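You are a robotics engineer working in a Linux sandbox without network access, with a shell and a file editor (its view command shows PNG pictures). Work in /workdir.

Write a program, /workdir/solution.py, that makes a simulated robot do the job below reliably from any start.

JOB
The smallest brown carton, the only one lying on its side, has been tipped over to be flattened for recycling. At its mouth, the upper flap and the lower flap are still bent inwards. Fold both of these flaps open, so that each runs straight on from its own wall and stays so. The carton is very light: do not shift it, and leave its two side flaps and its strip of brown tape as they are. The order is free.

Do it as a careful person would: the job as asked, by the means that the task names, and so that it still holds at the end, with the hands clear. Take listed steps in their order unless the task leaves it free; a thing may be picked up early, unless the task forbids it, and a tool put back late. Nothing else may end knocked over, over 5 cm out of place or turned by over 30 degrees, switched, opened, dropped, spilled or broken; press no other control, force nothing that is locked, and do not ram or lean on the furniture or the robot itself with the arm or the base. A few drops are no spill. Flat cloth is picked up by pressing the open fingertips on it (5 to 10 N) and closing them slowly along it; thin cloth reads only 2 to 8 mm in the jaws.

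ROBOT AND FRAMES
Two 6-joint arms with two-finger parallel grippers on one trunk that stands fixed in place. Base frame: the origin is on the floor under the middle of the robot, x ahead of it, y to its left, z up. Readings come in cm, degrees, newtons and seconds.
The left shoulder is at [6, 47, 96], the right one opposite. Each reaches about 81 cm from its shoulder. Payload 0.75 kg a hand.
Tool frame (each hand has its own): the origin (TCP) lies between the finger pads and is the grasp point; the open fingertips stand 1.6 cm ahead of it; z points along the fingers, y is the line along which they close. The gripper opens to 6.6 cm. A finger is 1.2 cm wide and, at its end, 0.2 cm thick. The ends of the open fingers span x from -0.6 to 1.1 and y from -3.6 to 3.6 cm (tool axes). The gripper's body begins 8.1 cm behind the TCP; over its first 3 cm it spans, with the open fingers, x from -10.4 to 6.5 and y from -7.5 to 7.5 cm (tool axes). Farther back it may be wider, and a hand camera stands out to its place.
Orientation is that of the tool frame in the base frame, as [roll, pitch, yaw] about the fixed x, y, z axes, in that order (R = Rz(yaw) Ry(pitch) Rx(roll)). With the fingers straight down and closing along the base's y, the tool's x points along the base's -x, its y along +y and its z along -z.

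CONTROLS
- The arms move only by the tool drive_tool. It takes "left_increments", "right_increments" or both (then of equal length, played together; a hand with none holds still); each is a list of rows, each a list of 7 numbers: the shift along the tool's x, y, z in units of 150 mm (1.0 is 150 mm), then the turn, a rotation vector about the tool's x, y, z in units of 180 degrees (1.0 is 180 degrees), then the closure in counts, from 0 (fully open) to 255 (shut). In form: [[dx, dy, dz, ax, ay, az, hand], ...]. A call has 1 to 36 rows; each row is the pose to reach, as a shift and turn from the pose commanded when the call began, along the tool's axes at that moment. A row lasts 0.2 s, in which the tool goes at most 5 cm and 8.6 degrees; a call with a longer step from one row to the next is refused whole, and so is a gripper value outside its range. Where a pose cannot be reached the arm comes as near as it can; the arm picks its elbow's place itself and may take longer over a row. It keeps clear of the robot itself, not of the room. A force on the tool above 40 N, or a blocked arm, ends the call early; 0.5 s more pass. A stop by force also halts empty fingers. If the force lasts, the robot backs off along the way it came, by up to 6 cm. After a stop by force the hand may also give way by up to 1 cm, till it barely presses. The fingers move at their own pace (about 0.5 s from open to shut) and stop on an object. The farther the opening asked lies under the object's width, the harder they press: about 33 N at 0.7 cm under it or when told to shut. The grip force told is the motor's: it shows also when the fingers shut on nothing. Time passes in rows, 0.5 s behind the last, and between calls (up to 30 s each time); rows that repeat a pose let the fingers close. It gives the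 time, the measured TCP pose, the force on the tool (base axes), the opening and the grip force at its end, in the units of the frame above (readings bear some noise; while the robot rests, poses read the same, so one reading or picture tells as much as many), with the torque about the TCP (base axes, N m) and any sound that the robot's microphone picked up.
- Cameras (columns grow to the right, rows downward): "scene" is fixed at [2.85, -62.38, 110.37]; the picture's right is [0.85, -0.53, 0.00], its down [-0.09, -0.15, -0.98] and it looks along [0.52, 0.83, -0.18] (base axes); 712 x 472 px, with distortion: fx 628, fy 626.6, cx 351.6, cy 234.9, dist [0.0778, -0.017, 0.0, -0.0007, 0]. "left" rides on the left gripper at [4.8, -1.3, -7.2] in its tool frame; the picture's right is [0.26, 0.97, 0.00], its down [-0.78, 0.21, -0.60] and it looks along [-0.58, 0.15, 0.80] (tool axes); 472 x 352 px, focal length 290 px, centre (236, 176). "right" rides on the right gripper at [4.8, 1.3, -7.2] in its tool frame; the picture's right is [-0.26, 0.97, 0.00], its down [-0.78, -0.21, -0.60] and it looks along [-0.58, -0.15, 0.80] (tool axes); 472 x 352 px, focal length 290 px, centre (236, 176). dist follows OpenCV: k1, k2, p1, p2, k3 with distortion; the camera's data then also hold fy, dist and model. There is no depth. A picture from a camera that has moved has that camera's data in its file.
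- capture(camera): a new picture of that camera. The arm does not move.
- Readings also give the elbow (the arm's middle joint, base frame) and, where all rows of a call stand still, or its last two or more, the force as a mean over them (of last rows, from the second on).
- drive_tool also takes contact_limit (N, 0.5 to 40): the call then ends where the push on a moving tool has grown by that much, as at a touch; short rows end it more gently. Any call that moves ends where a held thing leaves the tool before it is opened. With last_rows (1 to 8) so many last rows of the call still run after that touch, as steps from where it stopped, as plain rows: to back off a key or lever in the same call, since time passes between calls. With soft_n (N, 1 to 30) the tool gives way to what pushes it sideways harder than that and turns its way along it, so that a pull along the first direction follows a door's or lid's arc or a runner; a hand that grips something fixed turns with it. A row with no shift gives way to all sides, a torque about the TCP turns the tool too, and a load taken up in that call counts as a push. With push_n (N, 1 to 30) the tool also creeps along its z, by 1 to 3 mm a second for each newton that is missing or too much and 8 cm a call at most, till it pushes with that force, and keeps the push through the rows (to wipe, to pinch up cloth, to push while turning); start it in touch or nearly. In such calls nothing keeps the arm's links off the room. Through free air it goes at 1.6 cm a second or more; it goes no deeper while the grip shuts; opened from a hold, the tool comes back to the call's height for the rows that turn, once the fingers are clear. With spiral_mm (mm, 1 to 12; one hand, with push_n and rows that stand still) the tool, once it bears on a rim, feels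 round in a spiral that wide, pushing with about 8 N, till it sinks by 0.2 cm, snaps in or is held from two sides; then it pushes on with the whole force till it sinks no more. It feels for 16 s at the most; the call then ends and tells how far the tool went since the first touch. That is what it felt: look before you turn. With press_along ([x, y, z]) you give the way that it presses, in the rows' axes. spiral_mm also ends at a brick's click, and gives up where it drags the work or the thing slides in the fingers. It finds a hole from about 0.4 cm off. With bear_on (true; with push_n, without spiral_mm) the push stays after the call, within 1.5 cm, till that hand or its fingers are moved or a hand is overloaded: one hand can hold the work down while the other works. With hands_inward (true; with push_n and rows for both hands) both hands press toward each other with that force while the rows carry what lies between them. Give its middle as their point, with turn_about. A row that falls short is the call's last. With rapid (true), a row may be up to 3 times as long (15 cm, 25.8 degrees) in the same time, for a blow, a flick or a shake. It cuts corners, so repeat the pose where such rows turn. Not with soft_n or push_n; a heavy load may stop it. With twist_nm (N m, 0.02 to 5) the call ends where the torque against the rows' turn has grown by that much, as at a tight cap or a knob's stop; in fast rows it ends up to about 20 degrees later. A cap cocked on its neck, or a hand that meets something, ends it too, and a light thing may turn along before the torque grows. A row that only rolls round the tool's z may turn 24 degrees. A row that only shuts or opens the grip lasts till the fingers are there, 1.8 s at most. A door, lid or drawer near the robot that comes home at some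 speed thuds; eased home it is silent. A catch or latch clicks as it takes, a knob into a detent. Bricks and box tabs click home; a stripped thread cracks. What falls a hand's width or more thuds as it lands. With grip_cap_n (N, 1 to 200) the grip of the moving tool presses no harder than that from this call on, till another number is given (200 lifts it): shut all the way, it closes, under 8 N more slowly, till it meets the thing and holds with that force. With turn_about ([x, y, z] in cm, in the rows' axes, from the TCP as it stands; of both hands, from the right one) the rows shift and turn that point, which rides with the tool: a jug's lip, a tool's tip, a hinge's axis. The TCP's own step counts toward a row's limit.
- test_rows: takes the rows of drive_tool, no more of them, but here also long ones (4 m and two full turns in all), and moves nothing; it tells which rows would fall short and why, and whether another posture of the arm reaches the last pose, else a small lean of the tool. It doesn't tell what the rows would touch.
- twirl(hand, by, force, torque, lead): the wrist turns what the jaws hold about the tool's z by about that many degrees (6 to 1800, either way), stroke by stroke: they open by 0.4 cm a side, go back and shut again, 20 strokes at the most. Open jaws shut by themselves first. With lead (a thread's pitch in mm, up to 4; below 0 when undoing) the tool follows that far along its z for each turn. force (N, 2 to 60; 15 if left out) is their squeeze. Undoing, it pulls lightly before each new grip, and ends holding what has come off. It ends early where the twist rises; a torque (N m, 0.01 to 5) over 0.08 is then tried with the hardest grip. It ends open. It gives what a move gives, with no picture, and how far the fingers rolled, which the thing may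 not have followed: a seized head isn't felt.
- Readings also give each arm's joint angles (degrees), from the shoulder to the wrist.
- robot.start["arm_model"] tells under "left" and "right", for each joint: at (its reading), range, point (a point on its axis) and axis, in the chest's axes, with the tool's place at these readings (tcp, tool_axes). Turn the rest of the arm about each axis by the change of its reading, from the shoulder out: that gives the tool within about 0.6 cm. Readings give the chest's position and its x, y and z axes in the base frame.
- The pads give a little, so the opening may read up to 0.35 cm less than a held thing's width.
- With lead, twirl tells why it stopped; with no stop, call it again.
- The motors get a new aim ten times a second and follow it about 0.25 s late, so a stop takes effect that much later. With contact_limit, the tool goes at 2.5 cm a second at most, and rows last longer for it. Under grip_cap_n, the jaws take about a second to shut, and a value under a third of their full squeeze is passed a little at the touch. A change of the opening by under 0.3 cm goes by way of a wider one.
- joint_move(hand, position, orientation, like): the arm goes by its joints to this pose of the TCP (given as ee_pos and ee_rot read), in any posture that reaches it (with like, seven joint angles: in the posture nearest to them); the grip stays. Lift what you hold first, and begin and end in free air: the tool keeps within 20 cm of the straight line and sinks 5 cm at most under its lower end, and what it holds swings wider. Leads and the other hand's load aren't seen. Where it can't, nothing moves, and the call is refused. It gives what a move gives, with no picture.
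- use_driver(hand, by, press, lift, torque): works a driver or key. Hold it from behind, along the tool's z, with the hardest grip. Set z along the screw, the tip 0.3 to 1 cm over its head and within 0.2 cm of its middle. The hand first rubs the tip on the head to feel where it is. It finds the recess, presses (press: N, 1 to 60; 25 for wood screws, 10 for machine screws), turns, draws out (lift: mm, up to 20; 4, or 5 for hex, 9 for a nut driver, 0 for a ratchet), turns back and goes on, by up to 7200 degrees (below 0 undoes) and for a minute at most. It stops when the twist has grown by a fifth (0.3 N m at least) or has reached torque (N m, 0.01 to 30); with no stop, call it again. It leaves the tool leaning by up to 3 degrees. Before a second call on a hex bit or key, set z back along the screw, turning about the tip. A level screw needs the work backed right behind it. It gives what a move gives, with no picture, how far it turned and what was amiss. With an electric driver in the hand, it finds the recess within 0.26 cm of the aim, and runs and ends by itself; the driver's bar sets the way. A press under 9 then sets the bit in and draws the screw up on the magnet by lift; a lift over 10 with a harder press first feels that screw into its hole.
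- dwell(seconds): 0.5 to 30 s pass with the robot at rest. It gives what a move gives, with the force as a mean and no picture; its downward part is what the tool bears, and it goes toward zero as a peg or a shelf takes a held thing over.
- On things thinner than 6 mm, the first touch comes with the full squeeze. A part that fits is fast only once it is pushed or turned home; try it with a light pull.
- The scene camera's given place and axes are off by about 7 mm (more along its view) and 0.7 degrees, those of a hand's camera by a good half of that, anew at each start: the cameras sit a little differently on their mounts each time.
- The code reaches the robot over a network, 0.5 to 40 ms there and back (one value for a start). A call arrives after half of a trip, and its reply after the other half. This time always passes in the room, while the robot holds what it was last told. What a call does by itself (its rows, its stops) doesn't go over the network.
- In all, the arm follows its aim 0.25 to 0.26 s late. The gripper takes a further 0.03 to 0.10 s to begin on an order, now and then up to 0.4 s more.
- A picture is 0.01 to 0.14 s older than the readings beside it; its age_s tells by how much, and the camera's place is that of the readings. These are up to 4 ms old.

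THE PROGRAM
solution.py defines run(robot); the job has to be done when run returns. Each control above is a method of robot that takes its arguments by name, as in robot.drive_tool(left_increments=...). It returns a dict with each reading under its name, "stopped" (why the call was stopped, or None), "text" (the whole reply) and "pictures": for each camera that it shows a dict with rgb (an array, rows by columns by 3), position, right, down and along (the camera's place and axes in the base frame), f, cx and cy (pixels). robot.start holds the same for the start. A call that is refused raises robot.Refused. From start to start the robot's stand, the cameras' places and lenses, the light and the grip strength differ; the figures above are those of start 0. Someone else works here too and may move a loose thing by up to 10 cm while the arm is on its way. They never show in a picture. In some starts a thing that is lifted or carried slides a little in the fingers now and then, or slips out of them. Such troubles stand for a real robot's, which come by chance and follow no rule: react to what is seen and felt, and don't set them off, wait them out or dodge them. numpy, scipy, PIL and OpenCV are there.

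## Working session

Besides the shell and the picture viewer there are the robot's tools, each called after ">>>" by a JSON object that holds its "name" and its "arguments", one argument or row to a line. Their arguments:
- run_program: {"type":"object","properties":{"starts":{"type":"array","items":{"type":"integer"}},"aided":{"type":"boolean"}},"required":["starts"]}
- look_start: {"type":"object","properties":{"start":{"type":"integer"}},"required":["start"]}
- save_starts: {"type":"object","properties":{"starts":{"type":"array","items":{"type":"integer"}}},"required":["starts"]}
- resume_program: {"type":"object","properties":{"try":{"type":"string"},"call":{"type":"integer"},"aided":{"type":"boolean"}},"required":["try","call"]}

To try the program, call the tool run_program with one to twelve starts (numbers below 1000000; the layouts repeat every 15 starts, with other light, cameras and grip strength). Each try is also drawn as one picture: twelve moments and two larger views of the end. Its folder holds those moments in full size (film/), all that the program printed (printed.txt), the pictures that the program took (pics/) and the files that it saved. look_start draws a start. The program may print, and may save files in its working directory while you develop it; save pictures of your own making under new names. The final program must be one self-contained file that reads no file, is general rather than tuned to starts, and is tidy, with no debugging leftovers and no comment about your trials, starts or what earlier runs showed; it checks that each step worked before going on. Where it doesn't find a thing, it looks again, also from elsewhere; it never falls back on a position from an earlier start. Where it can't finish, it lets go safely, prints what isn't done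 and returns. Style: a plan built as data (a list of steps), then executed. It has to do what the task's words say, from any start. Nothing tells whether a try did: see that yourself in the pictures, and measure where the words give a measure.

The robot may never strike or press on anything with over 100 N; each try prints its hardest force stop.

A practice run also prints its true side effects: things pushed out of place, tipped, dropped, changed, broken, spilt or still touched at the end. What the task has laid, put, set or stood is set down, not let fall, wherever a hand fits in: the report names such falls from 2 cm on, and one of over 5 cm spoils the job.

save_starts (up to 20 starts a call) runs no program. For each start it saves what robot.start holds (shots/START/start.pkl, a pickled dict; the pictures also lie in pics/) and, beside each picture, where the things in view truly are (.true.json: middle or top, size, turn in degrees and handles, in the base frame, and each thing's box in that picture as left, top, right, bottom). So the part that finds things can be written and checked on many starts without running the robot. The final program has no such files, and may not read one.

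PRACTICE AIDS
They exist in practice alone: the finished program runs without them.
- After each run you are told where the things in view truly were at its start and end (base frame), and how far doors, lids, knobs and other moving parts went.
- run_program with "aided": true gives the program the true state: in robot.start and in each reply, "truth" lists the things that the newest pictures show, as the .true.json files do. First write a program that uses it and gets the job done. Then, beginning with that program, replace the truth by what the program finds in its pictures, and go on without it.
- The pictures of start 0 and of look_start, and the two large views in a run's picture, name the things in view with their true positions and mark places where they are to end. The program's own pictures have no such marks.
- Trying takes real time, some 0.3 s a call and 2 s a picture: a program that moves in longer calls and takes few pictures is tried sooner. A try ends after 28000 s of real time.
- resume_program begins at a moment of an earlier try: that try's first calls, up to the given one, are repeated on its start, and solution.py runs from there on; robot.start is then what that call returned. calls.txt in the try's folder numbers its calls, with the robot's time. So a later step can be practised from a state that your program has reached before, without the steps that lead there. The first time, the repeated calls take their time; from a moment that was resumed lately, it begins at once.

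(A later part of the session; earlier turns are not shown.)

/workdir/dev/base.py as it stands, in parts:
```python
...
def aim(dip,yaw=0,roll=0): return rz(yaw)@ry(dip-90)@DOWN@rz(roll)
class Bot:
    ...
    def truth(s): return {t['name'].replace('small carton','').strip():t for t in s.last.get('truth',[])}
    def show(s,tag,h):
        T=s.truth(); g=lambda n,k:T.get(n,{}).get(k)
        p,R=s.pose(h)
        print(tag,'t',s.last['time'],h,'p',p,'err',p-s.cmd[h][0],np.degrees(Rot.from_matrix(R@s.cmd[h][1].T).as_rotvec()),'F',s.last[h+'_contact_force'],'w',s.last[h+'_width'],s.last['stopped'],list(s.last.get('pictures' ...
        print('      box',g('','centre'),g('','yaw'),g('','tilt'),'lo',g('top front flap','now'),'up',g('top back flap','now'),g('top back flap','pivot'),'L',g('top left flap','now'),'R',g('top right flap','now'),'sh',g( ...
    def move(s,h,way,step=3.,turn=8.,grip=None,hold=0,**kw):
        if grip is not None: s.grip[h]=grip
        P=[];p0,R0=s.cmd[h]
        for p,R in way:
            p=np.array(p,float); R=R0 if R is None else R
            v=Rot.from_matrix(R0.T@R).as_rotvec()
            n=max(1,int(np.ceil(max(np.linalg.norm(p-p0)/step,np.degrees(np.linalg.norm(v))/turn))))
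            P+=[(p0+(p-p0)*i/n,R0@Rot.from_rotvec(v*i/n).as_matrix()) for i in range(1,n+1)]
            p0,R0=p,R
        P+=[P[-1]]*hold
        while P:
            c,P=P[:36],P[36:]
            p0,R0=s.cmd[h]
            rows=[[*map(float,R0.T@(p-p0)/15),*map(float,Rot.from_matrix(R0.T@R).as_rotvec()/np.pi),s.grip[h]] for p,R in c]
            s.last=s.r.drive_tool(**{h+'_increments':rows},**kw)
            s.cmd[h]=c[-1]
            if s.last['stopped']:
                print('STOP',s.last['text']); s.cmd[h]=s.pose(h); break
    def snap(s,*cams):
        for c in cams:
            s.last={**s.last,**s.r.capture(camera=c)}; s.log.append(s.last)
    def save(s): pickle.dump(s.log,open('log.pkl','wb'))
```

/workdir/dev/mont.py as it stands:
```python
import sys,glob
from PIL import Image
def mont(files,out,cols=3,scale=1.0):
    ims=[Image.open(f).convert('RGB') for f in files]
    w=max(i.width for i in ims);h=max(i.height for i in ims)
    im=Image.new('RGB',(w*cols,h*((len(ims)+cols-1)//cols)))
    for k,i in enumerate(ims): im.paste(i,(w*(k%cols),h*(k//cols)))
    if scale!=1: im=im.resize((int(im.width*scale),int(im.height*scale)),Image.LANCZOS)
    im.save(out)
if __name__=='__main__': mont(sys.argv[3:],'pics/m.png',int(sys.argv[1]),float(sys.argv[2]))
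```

>>> {"name": "run_program", "arguments": {
  "starts": [5],
  "aided": true
}}

```text
start 5: the program ran to its end; ended at 57 s after 22 calls; force stops 1, the hardest at 40 N; side effects: none; picture: runs/004_start5/film.png
truly, at the start (base frame, cm): small carton top front flap middle [45.8, 0.3, 74.5], turned to 43.2 degrees (shut 90.0, open 0.0); small carton top back flap middle [46.3, 0.3, 89.1], turned to 56.5 degrees (shut 90.0, open 0.0); small carton top right flap middle [44.5, -7.7, 82.0], turned to -19.6 degrees (shut 90.0, open 0.0); small carton end panel middle [54.5, 0.2, 92.0], turned to 0.0 degrees (shut 0.0, open 88.0); small carton tape middle [55.7, 0.2, 92.6], turned -91.0 degrees; small carton top left flap middle [44.7, 8.0, 82.0], turned to -12.7 degrees (shut 90.0, open 0.0); small carton side panel middle [54.4, -6.7, 82.1], turned to -0.0 degrees (shut 0.0, open 88.0); small carton tape length middle [59.1, 0.1, 92.2], turned to 23.3 degrees (shut 0.0, open 165.0); small carton far side panel middle [54.7, 7.1, 82.1], turned to -0.0 degrees (shut 0.0, open 88.0); small carton middle [54.6, 0.2, 72.2], turned -91.0 degrees; small carton bottom front flap middle [60.9, 0.1, 75.6], turned to 90.2 degrees (shut 90.0, open 0.0)
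truly, at the end (base frame, cm): small carton top front flap middle [47.7, 0.7, 72.5], turned to 6.7 degrees (shut 90.0, open 0.0); small carton top back flap middle [49.1, 0.6, 89.1], turned to 56.7 degrees (shut 90.0, open 0.0); small carton top right flap middle [47.3, -7.3, 82.0], turned to -19.1 degrees (shut 90.0, open 0.0); small carton top left flap middle [47.5, 8.3, 82.0], turned to -12.8 degrees (shut 90.0, open 0.0); small carton middle [57.4, 0.5, 72.2], turned -91.0 degrees; small carton side panel middle [57.2, -6.4, 82.1], turned to 0.0 degrees (shut 0.0, open 88.0); small carton far side panel middle [57.5, 7.4, 82.1], turned to -0.0 degrees (shut 0.0, open 88.0); small carton end panel middle [57.3, 0.5, 92.0], turned to 0.0 degrees (shut 0.0, open 88.0); small carton bottom front flap middle [63.7, 0.3, 75.6], turned to 90.2 degrees (shut 90.0, open 0.0); small carton bottom right flap middle [63.9, -3.2, 82.1], turned to 90.0 degrees (shut 90.0, open 0.0); small carton tape middle [58.5, 0.4, 92.6], turned -91.0 degrees; small carton bottom left flap middle [64.1, 3.8, 82.1], turned to 90.0 degrees (shut 90.0, open 0.0); small carton bottom back flap middle [63.7, 0.3, 88.6], turned to 89.7 degrees (shut 90.0, open 0.0); small carton tape length middle [61.9, 0.4, 92.2], turned to 23.2 degrees (shut 0.0, open 165.0)
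truly, parts that move: small carton top front flap turns from 90 (shut) to 0 (open) degrees: 43.2 at the start, -0.2 to 43.2 on the way, 6.7 at the end; small carton top back flap turns from 90 (shut) to 0 (open) degrees: 56.5 at the start, 56.5 to 56.7 on the way, 56.7 at the end; small carton top right flap turns from 90 (shut) to 0 (open) degrees: -19.6 at the start, -19.9 to -19.1 on the way, -19.1 at the end; small carton end panel turns from 0 (shut) to 88 (open) degrees: 0 at the start, 0 to 0 on the way, 0 at the end; small carton top left flap turns from 90 (shut) to 0 (open) degrees: -12.7 at the start, -12.8 to -12.4 on the way, -12.8 at the end; small carton side panel turns from 0 (shut) to 88 (open) degrees: -0 at the start, -0 to -0 on the way, 0 at the end; small carton tape length turns from 0 (shut) to 165 (open) degrees: 23.3 at the start, 23.2 to 23.3 on the way, 23.2 at the end; small carton far side panel turns from 0 (shut) to 88 (open) degrees: -0 at the start, -0 to -0 on the way, -0 at the end
 tape 23.3 q [67.1, 62.4, 0.0, 68.3, -77.0, 51.9, 121.2]
up t 21.0 right p [42.22 -0.12 77.14] err [ 0.02 -0.42 -1.86] [-1.45  0.37  0.16] F [6.6, 16.1, -10.1] w 0.03 None []
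      box [56.8, 0.3, 72.2] -90.0 90 lo 6.7 up 56.6 [50.4, 0.4, 91.9] L -12.8 R -19.1 sh 0.0 tape 23.2 q [67.1, 55.7, 0.0, 74.2, -71.8, 52.6, 114.8]
STOP time: 24.4
left_ee_pos: [31.93, 24.96, 107.68]
left_ee_rot: [179.2, -1.0, -179.9]
left_contact_force: [-1.1, 0.9, -2.3]
left_ft_torque: [-0.01, -0.21, 0.05]
left_width: 6.58
left_finger_force: 0.0
left_joint angles: [40.3, -2.7, 0.0, 90.0, 0.1, 94.1, 40.3]
left_elbow: [9.53, 43.89, 126.15]
right_ee_pos: [42.4, 0.62, 73.46]
right_ee_rot: [178.9, 56.5, 178.0]
right_contact_force: [-13.8, -12.2, 17.5]
right_ft_torque: [0.15, 0.06, 0.25]
right_width: 1.14
right_finger_force: 0.0
right_joint angles: [67.6, 62.6, 0.0, 69.3, -75.2, 53.2, 121.0]
right_elbow: [17.15, -19.74, 104.47]
right joints allow a turn about the tool's z of: [50.0, -290.0]
chest position: [-0.06, -0.01, 96.0]
chest axes: [[1.0, 0.0, 0.0007], [0.0, 1.0, 0.0003], [-0.0007, -0.0003, 1.0]]
stops so far: 1, the hardest at 40 N
stopped in row 14 (right hand): the force on the tool passed its limit at 40 N (the readings are from after the stop); the commanded pose is now the measured one
press t 24.4 right p [42.4   0.62 73.46] err [0. 0. 0.] [0. 0. 0.] F [-13.8, -12.2, 17.5] w 1.14 stopped in row 14 (right hand): the force on the tool passed its limit at 40 N (the readings are from after the stop); the commanded pose is now the measured one []
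      box [57.4, 0.5, 72.2] -91.0 90 lo 2.6 up 56.6 [51.0, 0.6, 91.9] L -12.8 R -19.1 sh 0.0 tape 23.2 q [67.6, 62.6, 0.0, 69.3, -75.2, 53.2, 121.0]
dwell t 44.9 right p [42.35  0.78 73.45] err [-0.05  0.16 -0.01] [-0. -0.  1.] F [0.7, 2.5, -0.8] w 0.0 None []
      box [57.4, 0.5, 72.2] -91.0 90 lo 6.7 up 56.7 [51.0, 0.6, 91.9] L -12.8 R -19.1 sh 0.0 tape 23.2 q [67.5, 62.4, 0.0, 69.8, -75.9, 52.4, 121.1]
up t 46.7 right p [42.1   0.22 77.57] err [-0.1  -0.08 -1.43] [-0.88  0.41  1.17] F [7.0, 17.0, -11.4] w 0.0 None []
      box [57.4, 0.5, 72.2] -91.0 90 lo 6.7 up 56.7 [51.0, 0.6, 91.9] L -12.8 R -19.1 sh 0.0 tape 23.2 q [67.5, 55.7, 0.0, 74.3, -73.6, 53.1, 117.2]
dwell t 57.2 right p [42.11  0.13 77.79] err [-0.09 -0.17 -1.21] [-0.88  0.41  1.07] F [3.5, 8.4, -7.5] w 0.0 None ['scene']
      box [57.4, 0.5, 72.2] -91.0 90 lo 6.7 up 56.7 [51.0, 0.6, 91.9] L -12.8 R -19.1 sh 0.0 tape 23.2 q [67.5, 55.3, 0.0, 74.6, -73.6, 53.2, 117.1]
```

```bash
cd /workdir; d=$(ls -d runs/* | tail -1); cat $d/printed.txt | cut -c1-150; python3 dev/mont.py 3 0.9 $(ls $d/pics/*.png | grep -v 000_ | head -9)
```

```text
pre t 4.7 right p [34.47  0.41 83.7 ] err [0.27 0.11 0.7 ] [ 0.69 -0.11 -0.42] F [1.0, 1.6, 4.5] w 0.03 None []
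      box [54.6, 0.2, 72.2] -91.0 90 lo 43.2 up 56.5 [48.2, 0.3, 91.9] L -12.7 R -19.6 sh -0.0 tape 23.3 q [75.7, 44.1, 0.0, 83.5, -67.5, 59.3, 117.6]
in t 6.6 right p [42.93  0.24 80.31] err [-0.07 -0.06  0.31] [-0.  -0.2 -0.2] F [-8.2, -13.6, 6.4] w 0.03 None ['scene']
      box [54.6, 0.2, 72.2] -91.0 90 lo 43.2 up 56.5 [48.2, 0.3, 91.9] L -12.7 R -19.6 sh -0.0 tape 23.3 q [66.5, 52.5, 0.0, 74.0, -70.5, 53.1, 112.5]
press t 8.8 right p [42.99  0.31 77.41] err [-0.01  0.01  0.41] [-0.17 -0.2  -0.15] F [-7.2, -15.3, 8.4] w 0.03 None []
      box [55.3, 0.2, 72.2] -91.0 90 lo 30.5 up 56.6 [48.9, 0.3, 91.9] L -12.7 R -19.6 sh 0.0 tape 23.3 q [66.5, 56.4, 0.0, 72.4, -72.2, 52.3, 115.1]
press t 9.9 right p [42.99  0.25 76.46] err [ 0.19 -0.05  0.46] [-0.11 -0.2  -0.26] F [-7.0, -14.1, 6.7] w 0.03 None []
      box [55.5, 0.3, 72.2] -91.0 90 lo 21.4 up 56.6 [49.1, 0.3, 91.9] L -12.7 R -19.6 sh 0.0 tape 23.3 q [66.5, 57.6, 0.0, 72.0, -72.8, 52.1, 116.2]
press t 11.0 right p [42.78  0.18 75.44] err [ 0.28 -0.12  0.44] [-0.06 -0.2  -0.38] F [-6.3, -14.0, 7.6] w 0.03 None []
      box [55.5, 0.3, 72.2] -91.0 90 lo 10.5 up 56.6 [49.1, 0.3, 91.9] L -12.7 R -19.6 sh 0.0 tape 23.3 q [66.7, 58.9, 0.0, 71.8, -73.4, 52.1, 117.6]
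press t 12.2 right p [42.6   0.14 74.47] err [ 0.4  -0.16  0.47] [-0.11 -0.3  -0.36] F [-6.2, -13.8, 8.1] w 0.03 None []
      box [55.5, 0.3, 72.2] -91.0 90 lo 0.2 up 56.6 [49.1, 0.3, 91.9] L -12.7 R -19.6 sh 0.0 tape 23.3 q [66.9, 60.1, 0.0, 71.6, -74.2, 52.0, 118.8]
up t 13.7 right p [42.31 -0.16 77.29] err [ 0.11 -0.46 -1.71] [-1.45  0.37 -0.04] F [8.9, 14.8, -11.6] w 0.03 None []
      box [55.5, 0.2, 72.2] -91.0 90 lo 6.7 up 56.6 [49.2, 0.3, 91.9] L -12.7 R -19.6 sh 0.0 tape 23.3 q [67.0, 55.6, 0.0, 74.1, -71.6, 52.8, 114.5]
press t 16.0 right p [42.41  0.11 74.47] err [ 0.21 -0.19  0.47] [-0.11 -0.3  -0.36] F [-6.5, -13.6, 8.3] w 0.03 None []
      box [55.5, 0.2, 72.2] -91.0 90 lo 0.2 up 56.6 [49.2, 0.3, 91.9] L -12.7 R -19.6 sh 0.0 tape 23.3 q [67.0, 60.0, 0.0, 71.9, -74.2, 52.1, 119.1]
press t 16.9 right p [42.66  0.55 74.4 ] err [0.46 0.25 1.4 ] [ 0.5  -1.   -0.06] F [-6.2, -12.6, 13.3] w 0.03 None []
      box [56.0, 0.3, 72.2] -91.0 90 lo -0.2 up 56.6 [49.6, 0.4, 91.9] L -12.4 R -19.9 sh -0.0 tape 23.3 q [67.0, 60.8, 0.0, 70.8, -75.2, 52.0, 119.8]
press t 17.9 right p [42.95  1.09 74.39] err [0.75 0.79 2.39] [ 1.21 -1.92  0.32] F [-4.5, -11.4, 17.7] w 0.03 None []
      box [56.8, 0.4, 72.2] -90.0 90 lo 0.0 up 56.6 [50.4, 0.4, 91.9] L -12.8 R -19.1 sh 0.0 tape 23.3 q [67.0, 61.7, 0.0, 69.3, -76.2, 51.9, 120.3]
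press t 18.8 right p [43.17  1.45 74.38] err [0.97 1.15 3.38] [ 1.95 -2.54  0.49] F [-5.4, -10.3, 21.2] w 0.03 None []
      box [56.8, 0.4, 72.2] -90.0 90 lo -0.0 up 56.6 [50.4, 0.4, 91.9] L -12.8 R -19.1 sh 0.0 tape 23.3 q [67.1, 62.4, 0.0, 68.3, -77.0, 51.9, 121.2]
up t 21.0 right p [42.22 -0.12 77.14] err [ 0.02 -0.42 -1.86] [-1.45  0.37  0.16] F [6.6, 16.1, -10.1] w 0.03 None []
      box [56.8, 0.3, 72.2] -90.0 90 lo 6.7 up 56.6 [50.4, 0.4, 91.9] L -12.8 R -19.1 sh 0.0 tape 23.2 q [67.1, 55.7, 0.0, 74.2, -71.8, 52.6, 114.8]
STOP time: 24.4
left_ee_pos: [31.93, 24.96, 107.68]
left_ee_rot: [179.2, -1.0, -179.9]
left_contact_force: [-1.1, 0.9, -2.3]
left_ft_torque: [-0.01, -0.21, 0.05]
left_width: 6.58
left_finger_force: 0.0
left_joint angles: [40.3, -2.7, 0.0, 90.0, 0.1, 94.1, 40.3]
left_elbow: [9.53, 43.89, 126.15]
right_ee_pos: [42.4, 0.62, 73.46]
right_ee_rot: [178.9, 56.5, 178.0]
right_contact_force: [-13.8, -12.2, 17.5]
right_ft_torque: [0.15, 0.06, 0.25]
right_width: 1.14
right_finger_force: 0.0
right_joint angles: [67.6, 62.6, 0.0, 69.3, -75.2, 53.2, 121.0]
right_elbow: [17.15, -19.74, 104.47]
right joints allow a turn about the tool's z of: [50.0, -290.0]
chest position: [-0.06, -0.01, 96.0]
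chest axes: [[1.0, 0.0, 0.0007], [0.0, 1.0, 0.0003], [-0.0007, -0.0003, 1.0]]
stops so far: 1, the hardest at 40 N
stopped in row 14 (right hand): the force on the tool passed its limit at 40 N (the readings are from after the stop); the commanded pose is now the m
press t 24.4 right p [42.4   0.62 73.46] err [0. 0. 0.] [0. 0. 0.] F [-13.8, -12.2, 17.5] w 1.14 stopped in row 14 (right hand): the force on the tool
      box [57.4, 0.5, 72.2] -91.0 90 lo 2.6 up 56.6 [51.0, 0.6, 91.9] L -12.8 R -19.1 sh 0.0 tape 23.2 q [67.6, 62.6, 0.0, 69.3, -75.2, 53.2, 121.0]
dwell t 44.9 right p [42.35  0.78 73.45] err [-0.05  0.16 -0.01] [-0. -0.  1.] F [0.7, 2.5, -0.8] w 0.0 None []
      box [57.4, 0.5, 72.2] -91.0 90 lo 6.7 up 56.7 [51.0, 0.6, 91.9] L -12.8 R -19.1 sh 0.0 tape 23.2 q [67.5, 62.4, 0.0, 69.8, -75.9, 52.4, 121.1]
up t 46.7 right p [42.1   0.22 77.57] err [-0.1  -0.08 -1.43] [-0.88  0.41  1.17] F [7.0, 17.0, -11.4] w 0.0 None []
      box [57.4, 0.5, 72.2] -91.0 90 lo 6.7 up 56.7 [51.0, 0.6, 91.9] L -12.8 R -19.1 sh 0.0 tape 23.2 q [67.5, 55.7, 0.0, 74.3, -73.6, 53.1, 117.2]
dwell t 57.2 right p [42.11  0.13 77.79] err [-0.09 -0.17 -1.21] [-0.88  0.41  1.07] F [3.5, 8.4, -7.5] w 0.0 None ['scene']
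      box [57.4, 0.5, 72.2] -91.0 90 lo 6.7 up 56.7 [51.0, 0.6, 91.9] L -12.8 R -19.1 sh 0.0 tape 23.2 q [67.5, 55.3, 0.0, 74.6, -73.6, 53.2, 117.1]
```

View /workdir/pics/m.png

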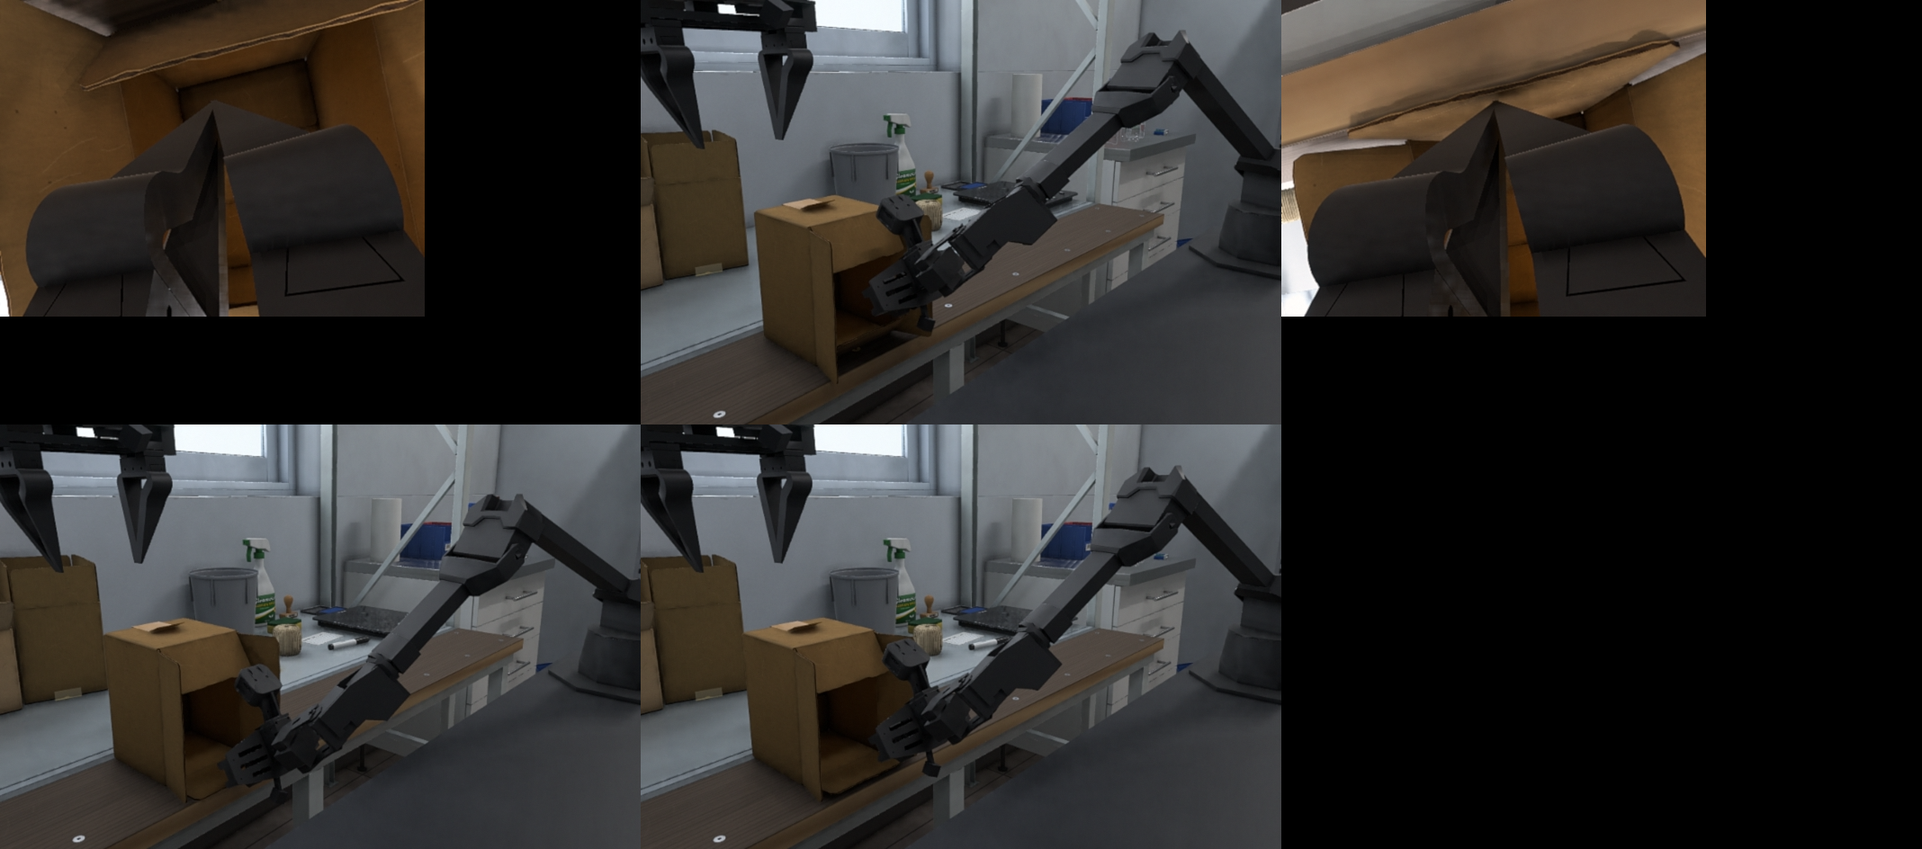

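```bash
cd /workdir; sed -i "s/print('STOP',s.last\['text'\]); //" dev/base.py; cat > dev/e3.py <<'E'
def run(robot):
    b=Bot(robot); T=b.truth(); h='right'
    U=np.array(T['top back flap']['pivot']); L=np.array(T['top front flap']['pivot'])
    H=U+[3.5,3.5,0]
    b.move('left',[((38,22,108),aim(80,-30)),(H+[-6,16,10],aim(65,-65))]); b.snap('left'); b.show('l look','left')
    b.move(h,[((U[0]-20,U[1],98),aim(70))]); b.snap('right')
    b.move('left',[(H+[0,0,6],aim(60,-65))]); b.snap('left'); b.show('l look','left')
    b.move('left',[(H+[0,0,3.5],None)],step=.5,grip=255); b.snap('left'); b.show('l','left')
    for z in np.arange(3.1,0,-.3):
        b.move('left',[(H+[0,0,z],None)],step=.5); b.show('l','left')
    b.snap('left','right','scene')
    b.move(h,[((U[0]-14,U[1],83),aim(10))],grip=255); b.show('pre',h)
    b.move(h,[((U[0]-3.5,U[1],82),None)],step=1.5); b.show('in',h)
    b.move(h,[((U[0]+dx,U[1],z),None) for dx,z in [(-3.5,86),(-4.5,88),(-5.5,90),(-6,92)]],step=.4); b.show('lift',h)
    for z in (92,93,94,95,96,97):
        b.move(h,[((U[0]-6,U[1],z),None)],step=.6); b.snap('scene'); b.show('lift',h)
        b.move(h,[((U[0]-6,U[1],z-8),None)],step=.8);  b.show('down',h)
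    b.last=robot.dwell(seconds=20); b.snap('scene','left'); b.show('dwell',h)
    b.move('left',[(H+[0,0,8],None)],step=1); b.show('l','left')
    b.save()
E
cat dev/base.py dev/e3.py > solution.py
```

```text
(no output)
```

>>> {"name": "run_program", "arguments": {
  "starts": [14],
  "aided": true
}}

```text
start 14: the program ran to its end; ended at 83 s after 47 calls; force stops 0; side effects: none; picture: runs/005_start14/film.png
truly, at the start (base frame, cm): small carton top front flap middle [45.8, 0.4, 74.5], turned to 43.2 degrees (shut 90.0, open 0.0); small carton top back flap middle [46.3, 0.3, 89.1], turned to 56.5 degrees (shut 90.0, open 0.0); small carton top left flap middle [44.7, 8.0, 82.0], turned to -12.7 degrees (shut 90.0, open 0.0); small carton end panel middle [54.5, 0.2, 92.0], turned to 0.0 degrees (shut 0.0, open 88.0); small carton tape middle [55.7, 0.2, 92.6], turned -91.0 degrees; small carton far side panel middle [54.7, 7.1, 82.1], turned to -0.0 degrees (shut 0.0, open 88.0); small carton tape length middle [59.1, 0.1, 92.2], turned to 23.3 degrees (shut 0.0, open 165.0); small carton top right flap middle [44.5, -7.7, 82.0], turned to -19.6 degrees (shut 90.0, open 0.0); small carton side panel middle [54.4, -6.7, 82.1], turned to -0.0 degrees (shut 0.0, open 88.0); small carton middle [54.6, 0.2, 72.2], turned -91.0 degrees; small carton bottom front flap middle [60.9, 0.1, 75.6], turned to 90.2 degrees (shut 90.0, open 0.0)
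truly, at the end (base frame, cm): small carton top front flap middle [46.4, 0.1, 74.4], turned to 42.7 degrees (shut 90.0, open 0.0); small carton top back flap middle [45.4, 0.1, 91.7], turned to 3.4 degrees (shut 90.0, open 0.0); small carton end panel middle [55.1, 0.2, 92.0], turned to 0.0 degrees (shut 0.0, open 88.0); small carton top left flap middle [45.1, 7.8, 82.0], turned to -12.7 degrees (shut 90.0, open 0.0); small carton top right flap middle [45.4, -7.9, 82.0], turned to -19.6 degrees (shut 90.0, open 0.0); small carton bottom back flap middle [61.5, 0.3, 88.6], turned to 89.8 degrees (shut 90.0, open 0.0); small carton far side panel middle [55.1, 7.1, 82.1], turned to -0.0 degrees (shut 0.0, open 88.0); small carton side panel middle [55.2, -6.7, 82.1], turned to 0.0 degrees (shut 0.0, open 88.0); small carton tape length middle [62.0, 0.3, 85.0], turned to -0.0 degrees (shut 0.0, open 165.0); small carton bottom left flap middle [61.8, 3.8, 82.1], turned to 90.0 degrees (shut 90.0, open 0.0); small carton tape length middle [62.0, 0.3, 82.1], turned to 0.0 degrees (shut 0.0, open 165.0); small carton bottom right flap middle [61.9, -3.2, 82.1], turned to 90.0 degrees (shut 90.0, open 0.0); small carton middle [55.2, 0.2, 72.2], turned -89.0 degrees; foil-lined carton top front flap middle [93.4, 14.5, 90.6], turned to -35.0 degrees (shut 90.0, open 0.0); plain carton top front flap middle [95.0, -1.4, 94.5], turned to 2.0 degrees (shut 90.0, open 0.0)
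truly, parts that move: small carton top front flap turns from 90 (shut) to 0 (open) degrees: 43.2 at the start, 42.7 to 43.2 on the way, 42.7 at the end; small carton top back flap turns from 90 (shut) to 0 (open) degrees: 56.5 at the start, -29.4 to 56.6 on the way, 3.4 at the end; small carton top left flap turns from 90 (shut) to 0 (open) degrees: -12.7 at the start, -12.7 to -12.7 on the way, -12.7 at the end; small carton end panel turns from 0 (shut) to 88 (open) degrees: 0 at the start, 0 to 0 on the way, 0 at the end; small carton far side panel turns from 0 (shut) to 88 (open) degrees: -0 at the start, -0 to -0 on the way, -0 at the end; small carton tape length turns from 0 (shut) to 165 (open) degrees: 23.3 at the start, 22.9 to 23.3 on the way, 22.9 at the end; small carton top right flap turns from 90 (shut) to 0 (open) degrees: -19.6 at the start, -19.6 to -19.6 on the way, -19.6 at the end; small carton side panel turns from 0 (shut) to 88 (open) degrees: -0 at the start, -0 to -0 on the way, 0 at the end
9.6 sh 0.0 tape 23.2 q [71.1, 44.4, 0.0, 79.2, -89.4, 67.3, 119.7]
down t 41.8 right p [42.03  0.29 86.33] err [-0.17 -0.01  0.33] [-0.17  2.3   0.11] F [-6.9, -18.1, 7.0] w 0.02 None []
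      box [55.6, 0.5, 72.2] -90.0 90 lo 43.1 up 24.1 [49.2, 0.4, 91.9] L -12.7 R -19.6 sh -0.0 tape 23.1 q [70.7, 51.5, 0.0, 78.8, -92.9, 67.3, 128.6]
lift t 45.3 right p [41.89  0.52 93.32] err [-0.31  0.22 -1.68] [-1.74  2.58  0.45] F [-2.1, 5.7, -6.6] w 0.02 None ['scene']
      box [55.6, 0.5, 72.1] -90.0 90 lo 43.0 up -14.2 [49.2, 0.5, 91.9] L -12.7 R -19.6 sh 0.0 tape 23.1 q [71.0, 43.4, 0.0, 79.0, -89.2, 67.3, 118.3]
down t 47.9 right p [42.03  0.42 87.56] err [-0.17  0.12  0.56] [0.25 2.2  0.18] F [-2.1, -8.1, 5.6] w 0.02 None []
      box [55.6, 0.5, 72.2] -90.0 90 lo 43.0 up 16.2 [49.2, 0.5, 91.9] L -12.7 R -19.6 sh -0.0 tape 23.1 q [70.8, 50.1, 0.0, 79.0, -92.6, 67.3, 127.7]
lift t 51.4 right p [42.26  0.18 94.07] err [ 0.06 -0.12 -1.93] [-2.16  2.62 -0.01] F [-1.5, -1.6, -7.6] w 0.02 None ['scene']
      box [55.5, 0.5, 72.2] -90.0 90 lo 43.0 up -22.0 [49.2, 0.5, 91.9] L -12.7 R -19.6 sh -0.0 tape 23.1 q [70.5, 42.4, 0.0, 79.2, -88.8, 67.2, 116.9]
down t 54.0 right p [42.25  0.31 88.61] err [0.05 0.01 0.61] [0.4  2.09 0.07] F [-0.9, -3.6, 4.0] w 0.02 None []
      box [55.5, 0.4, 72.2] -90.0 90 lo 43.0 up 7.0 [49.1, 0.4, 91.9] L -12.7 R -19.6 sh -0.0 tape 23.1 q [70.5, 48.9, 0.0, 79.1, -92.2, 67.2, 126.7]
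lift t 57.5 right p [42.28  0.23 95.  ] err [ 0.08 -0.07 -2.  ] [-2.31  2.69  0.1 ] F [-1.7, -2.8, -7.4] w 0.02 None ['scene']
      box [55.5, 0.4, 72.2] -90.0 90 lo 43.0 up -29.4 [49.1, 0.4, 91.9] L -12.7 R -19.6 sh -0.0 tape 23.0 q [70.5, 41.5, 0.0, 78.8, -88.2, 67.2, 115.3]
down t 60.0 right p [42.2   0.47 89.7 ] err [0.   0.17 0.7 ] [0.52 1.99 0.15] F [-0.4, -0.9, 4.2] w 0.02 None []
      box [55.5, 0.4, 72.2] -90.0 90 lo 42.9 up -0.7 [49.1, 0.4, 91.9] L -12.7 R -19.6 sh -0.0 tape 23.0 q [70.6, 47.7, 0.0, 79.0, -91.9, 67.2, 125.5]
dwell t 80.5 right p [42.27  0.36 89.35] err [0.07 0.06 0.35] [0.08 2.   0.09] F [-1.1, -2.4, 3.0] w 0.02 None ['left']
      box [55.3, 0.3, 72.1] -89.0 90 lo 42.8 up 2.5 [48.9, 0.2, 91.9] L -12.7 R -19.6 sh -0.0 tape 22.9 q [70.5, 48.0, 0.0, 79.2, -91.9, 67.3, 125.5]
l t 82.7 left p [51.7   3.98 98.71] err [ 0.    0.18 -1.19] [ 0.65  0.98 -0.04] F [-10.4, 8.3, -8.6] w 0.0 None []
      box [55.2, 0.2, 72.2] -89.0 90 lo 42.7 up 3.4 [48.8, 0.2, 91.9] L -12.7 R -19.6 sh 0.0 tape 22.9 q [39.3, 40.5, 0.0, 47.1, 13.7, 66.7, -28.2]
```

```bash
cd /workdir; d=$(ls -d runs/* | tail -1); cat $d/printed.txt | cut -c1-112; python3 dev/mont.py 3 0.9 $(ls $d/pics/*.png | grep -v 000_ | sed -n '1,7p;13p;14p')
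```

```text
l look t 2.4 left p [ 45.47  19.86 102.36] err [-0.23  0.06  0.46] [-0.18 -0.08  0.1 ] F [-7.1, 3.7, 0.7] w 6.64
      box [54.6, 0.2, 72.2] -91.0 90 lo 43.2 up 56.5 [48.2, 0.3, 91.9] L -12.7 R -19.6 sh -0.0 tape 23.3 q [28.5
l look t 6.2 left p [51.62  4.05 98.22] err [-0.08  0.25  0.32] [ 0.13 -0.04 -0.05] F [-21.0, 18.2, -5.5] w 6.64
      box [54.6, 0.2, 72.2] -91.0 90 lo 43.2 up 56.5 [48.2, 0.3, 91.9] L -12.7 R -19.6 sh -0.0 tape 23.3 q [39.3
l t 7.8 left p [51.89  3.83 96.15] err [0.19 0.03 0.75] [-0.34 -0.45  0.25] F [3.1, -2.0, 6.6] w 0.0 None ['left
      box [54.6, 0.2, 72.2] -91.0 90 lo 43.2 up 56.5 [48.2, 0.3, 91.9] L -12.7 R -19.6 sh -0.0 tape 23.3 q [39.3
l t 8.6 left p [51.91  3.84 95.72] err [0.21 0.04 0.72] [-0.34 -0.45  0.25] F [3.8, -1.8, 5.6] w 0.0 None []
      box [54.6, 0.2, 72.2] -91.0 90 lo 43.2 up 56.5 [48.2, 0.3, 91.9] L -12.7 R -19.6 sh -0.0 tape 23.3 q [39.3
l t 9.3 left p [51.92  3.81 95.48] err [0.22 0.01 0.78] [-0.34 -0.45  0.25] F [4.4, -2.2, 5.2] w 0.0 None []
      box [54.6, 0.2, 72.2] -91.0 90 lo 43.2 up 56.5 [48.2, 0.3, 91.9] L -12.7 R -19.6 sh -0.0 tape 23.3 q [39.3
l t 10.0 left p [51.84  3.89 94.99] err [0.14 0.09 0.59] [-0.29 -0.33  0.2 ] F [5.4, -3.2, 6.5] w 0.0 None []
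      box [54.6, 0.2, 72.2] -91.0 90 lo 43.2 up 56.5 [48.2, 0.3, 91.9] L -12.7 R -19.6 sh -0.0 tape 23.3 q [39.3
l t 10.7 left p [51.86  3.83 94.86] err [0.16 0.03 0.76] [-0.38 -0.37  0.2 ] F [3.2, -2.5, 6.3] w 0.0 None []
      box [54.6, 0.2, 72.2] -91.0 90 lo 43.2 up 56.5 [48.2, 0.3, 91.9] L -12.7 R -19.6 sh -0.0 tape 23.3 q [39.3
l t 11.5 left p [51.89  3.79 94.57] err [ 0.19 -0.01  0.77] [-0.38 -0.37  0.2 ] F [4.0, -3.3, 6.9] w 0.0 None []
      box [54.6, 0.2, 72.2] -91.0 90 lo 43.2 up 56.5 [48.2, 0.3, 91.9] L -12.7 R -19.6 sh -0.0 tape 23.3 q [39.4
l t 12.2 left p [51.91  3.8  94.26] err [0.21 0.   0.76] [-0.34 -0.45  0.25] F [4.2, -1.7, 5.5] w 0.0 None []
      box [54.6, 0.2, 72.2] -91.0 90 lo 43.2 up 56.5 [48.2, 0.3, 91.9] L -12.7 R -19.6 sh -0.0 tape 23.3 q [39.4
l t 12.9 left p [51.94  3.79 93.99] err [ 0.24 -0.01  0.79] [-0.34 -0.45  0.25] F [4.0, -3.2, 6.8] w 0.0 None []
      box [54.6, 0.2, 72.2] -91.0 90 lo 43.2 up 56.5 [48.2, 0.3, 91.9] L -12.7 R -19.6 sh -0.0 tape 23.3 q [39.4
l t 13.7 left p [51.88  3.84 93.61] err [0.18 0.04 0.71] [-0.29 -0.33  0.2 ] F [0.5, 1.1, 5.9] w 0.0 None []
      box [54.6, 0.2, 72.2] -91.0 90 lo 43.2 up 56.5 [48.2, 0.3, 91.9] L -12.7 R -19.6 sh -0.0 tape 23.3 q [39.4
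l t 14.4 left p [51.96  3.74 93.57] err [ 0.26 -0.06  0.97] [-0.49 -0.61  0.1 ] F [8.4, -4.9, 9.8] w 0.0 None []
      box [54.6, 0.1, 72.1] -91.0 90 lo 43.2 up 56.6 [48.3, 0.2, 91.9] L -12.7 R -19.6 sh -0.0 tape 23.3 q [39.4
l t 15.1 left p [52.01  3.67 93.58] err [ 0.31 -0.13  1.28] [-0.91 -0.9   0.15] F [10.4, -7.9, 12.6] w 0.0 None 
      box [54.6, 0.1, 72.1] -91.0 90 lo 43.2 up 56.6 [48.3, 0.2, 91.9] L -12.7 R -19.6 sh -0.0 tape 23.3 q [39.3
l t 15.8 left p [52.09  3.6  93.54] err [ 0.39 -0.2   1.54] [-1.18 -1.02  0.16] F [11.0, -8.4, 15.1] w 0.0 None 
      box [54.7, 0.0, 72.1] -91.0 90 lo 43.2 up 56.6 [48.4, 0.1, 91.9] L -12.7 R -19.6 sh -0.0 tape 23.3 q [39.3
pre t 18.0 right p [34.08  0.1  83.8 ] err [-0.12 -0.2   0.8 ] [-0.13  2.4   0.01] F [-1.2, -16.9, 8.7] w 0.02 N
      box [54.7, 0.0, 72.1] -91.0 90 lo 43.2 up 56.6 [48.4, 0.1, 91.9] L -12.7 R -19.6 sh -0.0 tape 23.3 q [79.7
in t 20.2 right p [44.3   0.15 82.36] err [-0.4  -0.15  0.36] [-0.12  2.1  -0.19] F [-8.5, -17.2, 8.2] w 0.02 No
      box [54.7, -0.1, 72.1] -91.0 90 lo 43.2 up 56.6 [48.4, 0.0, 91.9] L -12.7 R -19.6 sh -0.0 tape 23.3 q [68.
lift t 26.3 right p [41.75  0.53 89.42] err [-0.45  0.23 -2.58] [-2.01  3.45  0.47] F [0.5, 15.8, -12.1] w 0.02 
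      box [55.1, 0.1, 72.2] -91.0 90 lo 43.2 up 20.6 [48.8, 0.4, 92.0] L -12.7 R -19.6 sh 0.0 tape 23.2 q [71.0,
lift t 27.0 right p [41.72  0.52 89.51] err [-0.48  0.22 -2.49] [-1.92  3.36  0.47] F [1.4, 13.8, -11.9] w 0.02 
      box [55.2, 0.1, 72.2] -91.0 90 lo 43.2 up 19.8 [48.9, 0.4, 92.0] L -12.7 R -19.6 sh 0.0 tape 23.2 q [71.1,
down t 29.6 right p [41.97  0.36 84.29] err [-0.23  0.06  0.29] [-0.24  2.3   0.22] F [-6.8, -17.6, 7.8] w 0.02 
      box [55.1, 0.2, 72.2] -91.0 90 lo 43.1 up 31.8 [48.7, 0.3, 91.9] L -12.7 R -19.6 sh -0.0 tape 23.2 q [70.8
lift t 33.1 right p [41.61  0.49 90.64] err [-0.59  0.19 -2.36] [-2.01  3.14  0.37] F [-1.3, 15.7, -11.1] w 0.02
      box [55.4, 0.2, 72.3] -90.0 90 lo 43.1 up 10.6 [49.1, 0.6, 92.1] L -12.7 R -19.6 sh 0.0 tape 23.2 q [71.2,
down t 35.7 right p [42.06  0.27 85.26] err [-0.14 -0.03  0.26] [-0.19  2.3   0.12] F [-6.0, -17.6, 6.7] w 0.02 
      box [55.4, 0.3, 72.2] -90.0 90 lo 43.1 up 31.7 [48.9, 0.4, 91.9] L -12.7 R -19.6 sh -0.0 tape 23.2 q [70.7
lift t 39.2 right p [41.78  0.54 92.26] err [-0.42  0.24 -1.74] [-1.59  2.8   0.34] F [-2.0, 10.0, -7.1] w 0.02 
      box [55.6, 0.5, 72.2] -90.0 90 lo 43.1 up -4.9 [49.3, 0.5, 92.0] L -12.7 R -19.6 sh 0.0 tape 23.2 q [71.1,
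down t 41.8 right p [42.03  0.29 86.33] err [-0.17 -0.01  0.33] [-0.17  2.3   0.11] F [-6.9, -18.1, 7.0] w 0.02 
      box [55.6, 0.5, 72.2] -90.0 90 lo 43.1 up 24.1 [49.2, 0.4, 91.9] L -12.7 R -19.6 sh -0.0 tape 23.1 q [70.7
lift t 45.3 right p [41.89  0.52 93.32] err [-0.31  0.22 -1.68] [-1.74  2.58  0.45] F [-2.1, 5.7, -6.6] w 0.02 N
      box [55.6, 0.5, 72.1] -90.0 90 lo 43.0 up -14.2 [49.2, 0.5, 91.9] L -12.7 R -19.6 sh 0.0 tape 23.1 q [71.0
down t 47.9 right p [42.03  0.42 87.56] err [-0.17  0.12  0.56] [0.25 2.2  0.18] F [-2.1, -8.1, 5.6] w 0.02 None
      box [55.6, 0.5, 72.2] -90.0 90 lo 43.0 up 16.2 [49.2, 0.5, 91.9] L -12.7 R -19.6 sh -0.0 tape 23.1 q [70.8
lift t 51.4 right p [42.26  0.18 94.07] err [ 0.06 -0.12 -1.93] [-2.16  2.62 -0.01] F [-1.5, -1.6, -7.6] w 0.02 
      box [55.5, 0.5, 72.2] -90.0 90 lo 43.0 up -22.0 [49.2, 0.5, 91.9] L -12.7 R -19.6 sh -0.0 tape 23.1 q [70.
down t 54.0 right p [42.25  0.31 88.61] err [0.05 0.01 0.61] [0.4  2.09 0.07] F [-0.9, -3.6, 4.0] w 0.02 None []
      box [55.5, 0.4, 72.2] -90.0 90 lo 43.0 up 7.0 [49.1, 0.4, 91.9] L -12.7 R -19.6 sh -0.0 tape 23.1 q [70.5,
lift t 57.5 right p [42.28  0.23 95.  ] err [ 0.08 -0.07 -2.  ] [-2.31  2.69  0.1 ] F [-1.7, -2.8, -7.4] w 0.02 
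      box [55.5, 0.4, 72.2] -90.0 90 lo 43.0 up -29.4 [49.1, 0.4, 91.9] L -12.7 R -19.6 sh -0.0 tape 23.0 q [70.
down t 60.0 right p [42.2   0.47 89.7 ] err [0.   0.17 0.7 ] [0.52 1.99 0.15] F [-0.4, -0.9, 4.2] w 0.02 None []
      box [55.5, 0.4, 72.2] -90.0 90 lo 42.9 up -0.7 [49.1, 0.4, 91.9] L -12.7 R -19.6 sh -0.0 tape 23.0 q [70.6
dwell t 80.5 right p [42.27  0.36 89.35] err [0.07 0.06 0.35] [0.08 2.   0.09] F [-1.1, -2.4, 3.0] w 0.02 None [
      box [55.3, 0.3, 72.1] -89.0 90 lo 42.8 up 2.5 [48.9, 0.2, 91.9] L -12.7 R -19.6 sh -0.0 tape 22.9 q [70.5,
l t 82.7 left p [51.7   3.98 98.71] err [ 0.    0.18 -1.19] [ 0.65  0.98 -0.04] F [-10.4, 8.3, -8.6] w 0.0 None 
      box [55.2, 0.2, 72.2] -89.0 90 lo 42.7 up 3.4 [48.8, 0.2, 91.9] L -12.7 R -19.6 sh 0.0 tape 22.9 q [39.3, 
```

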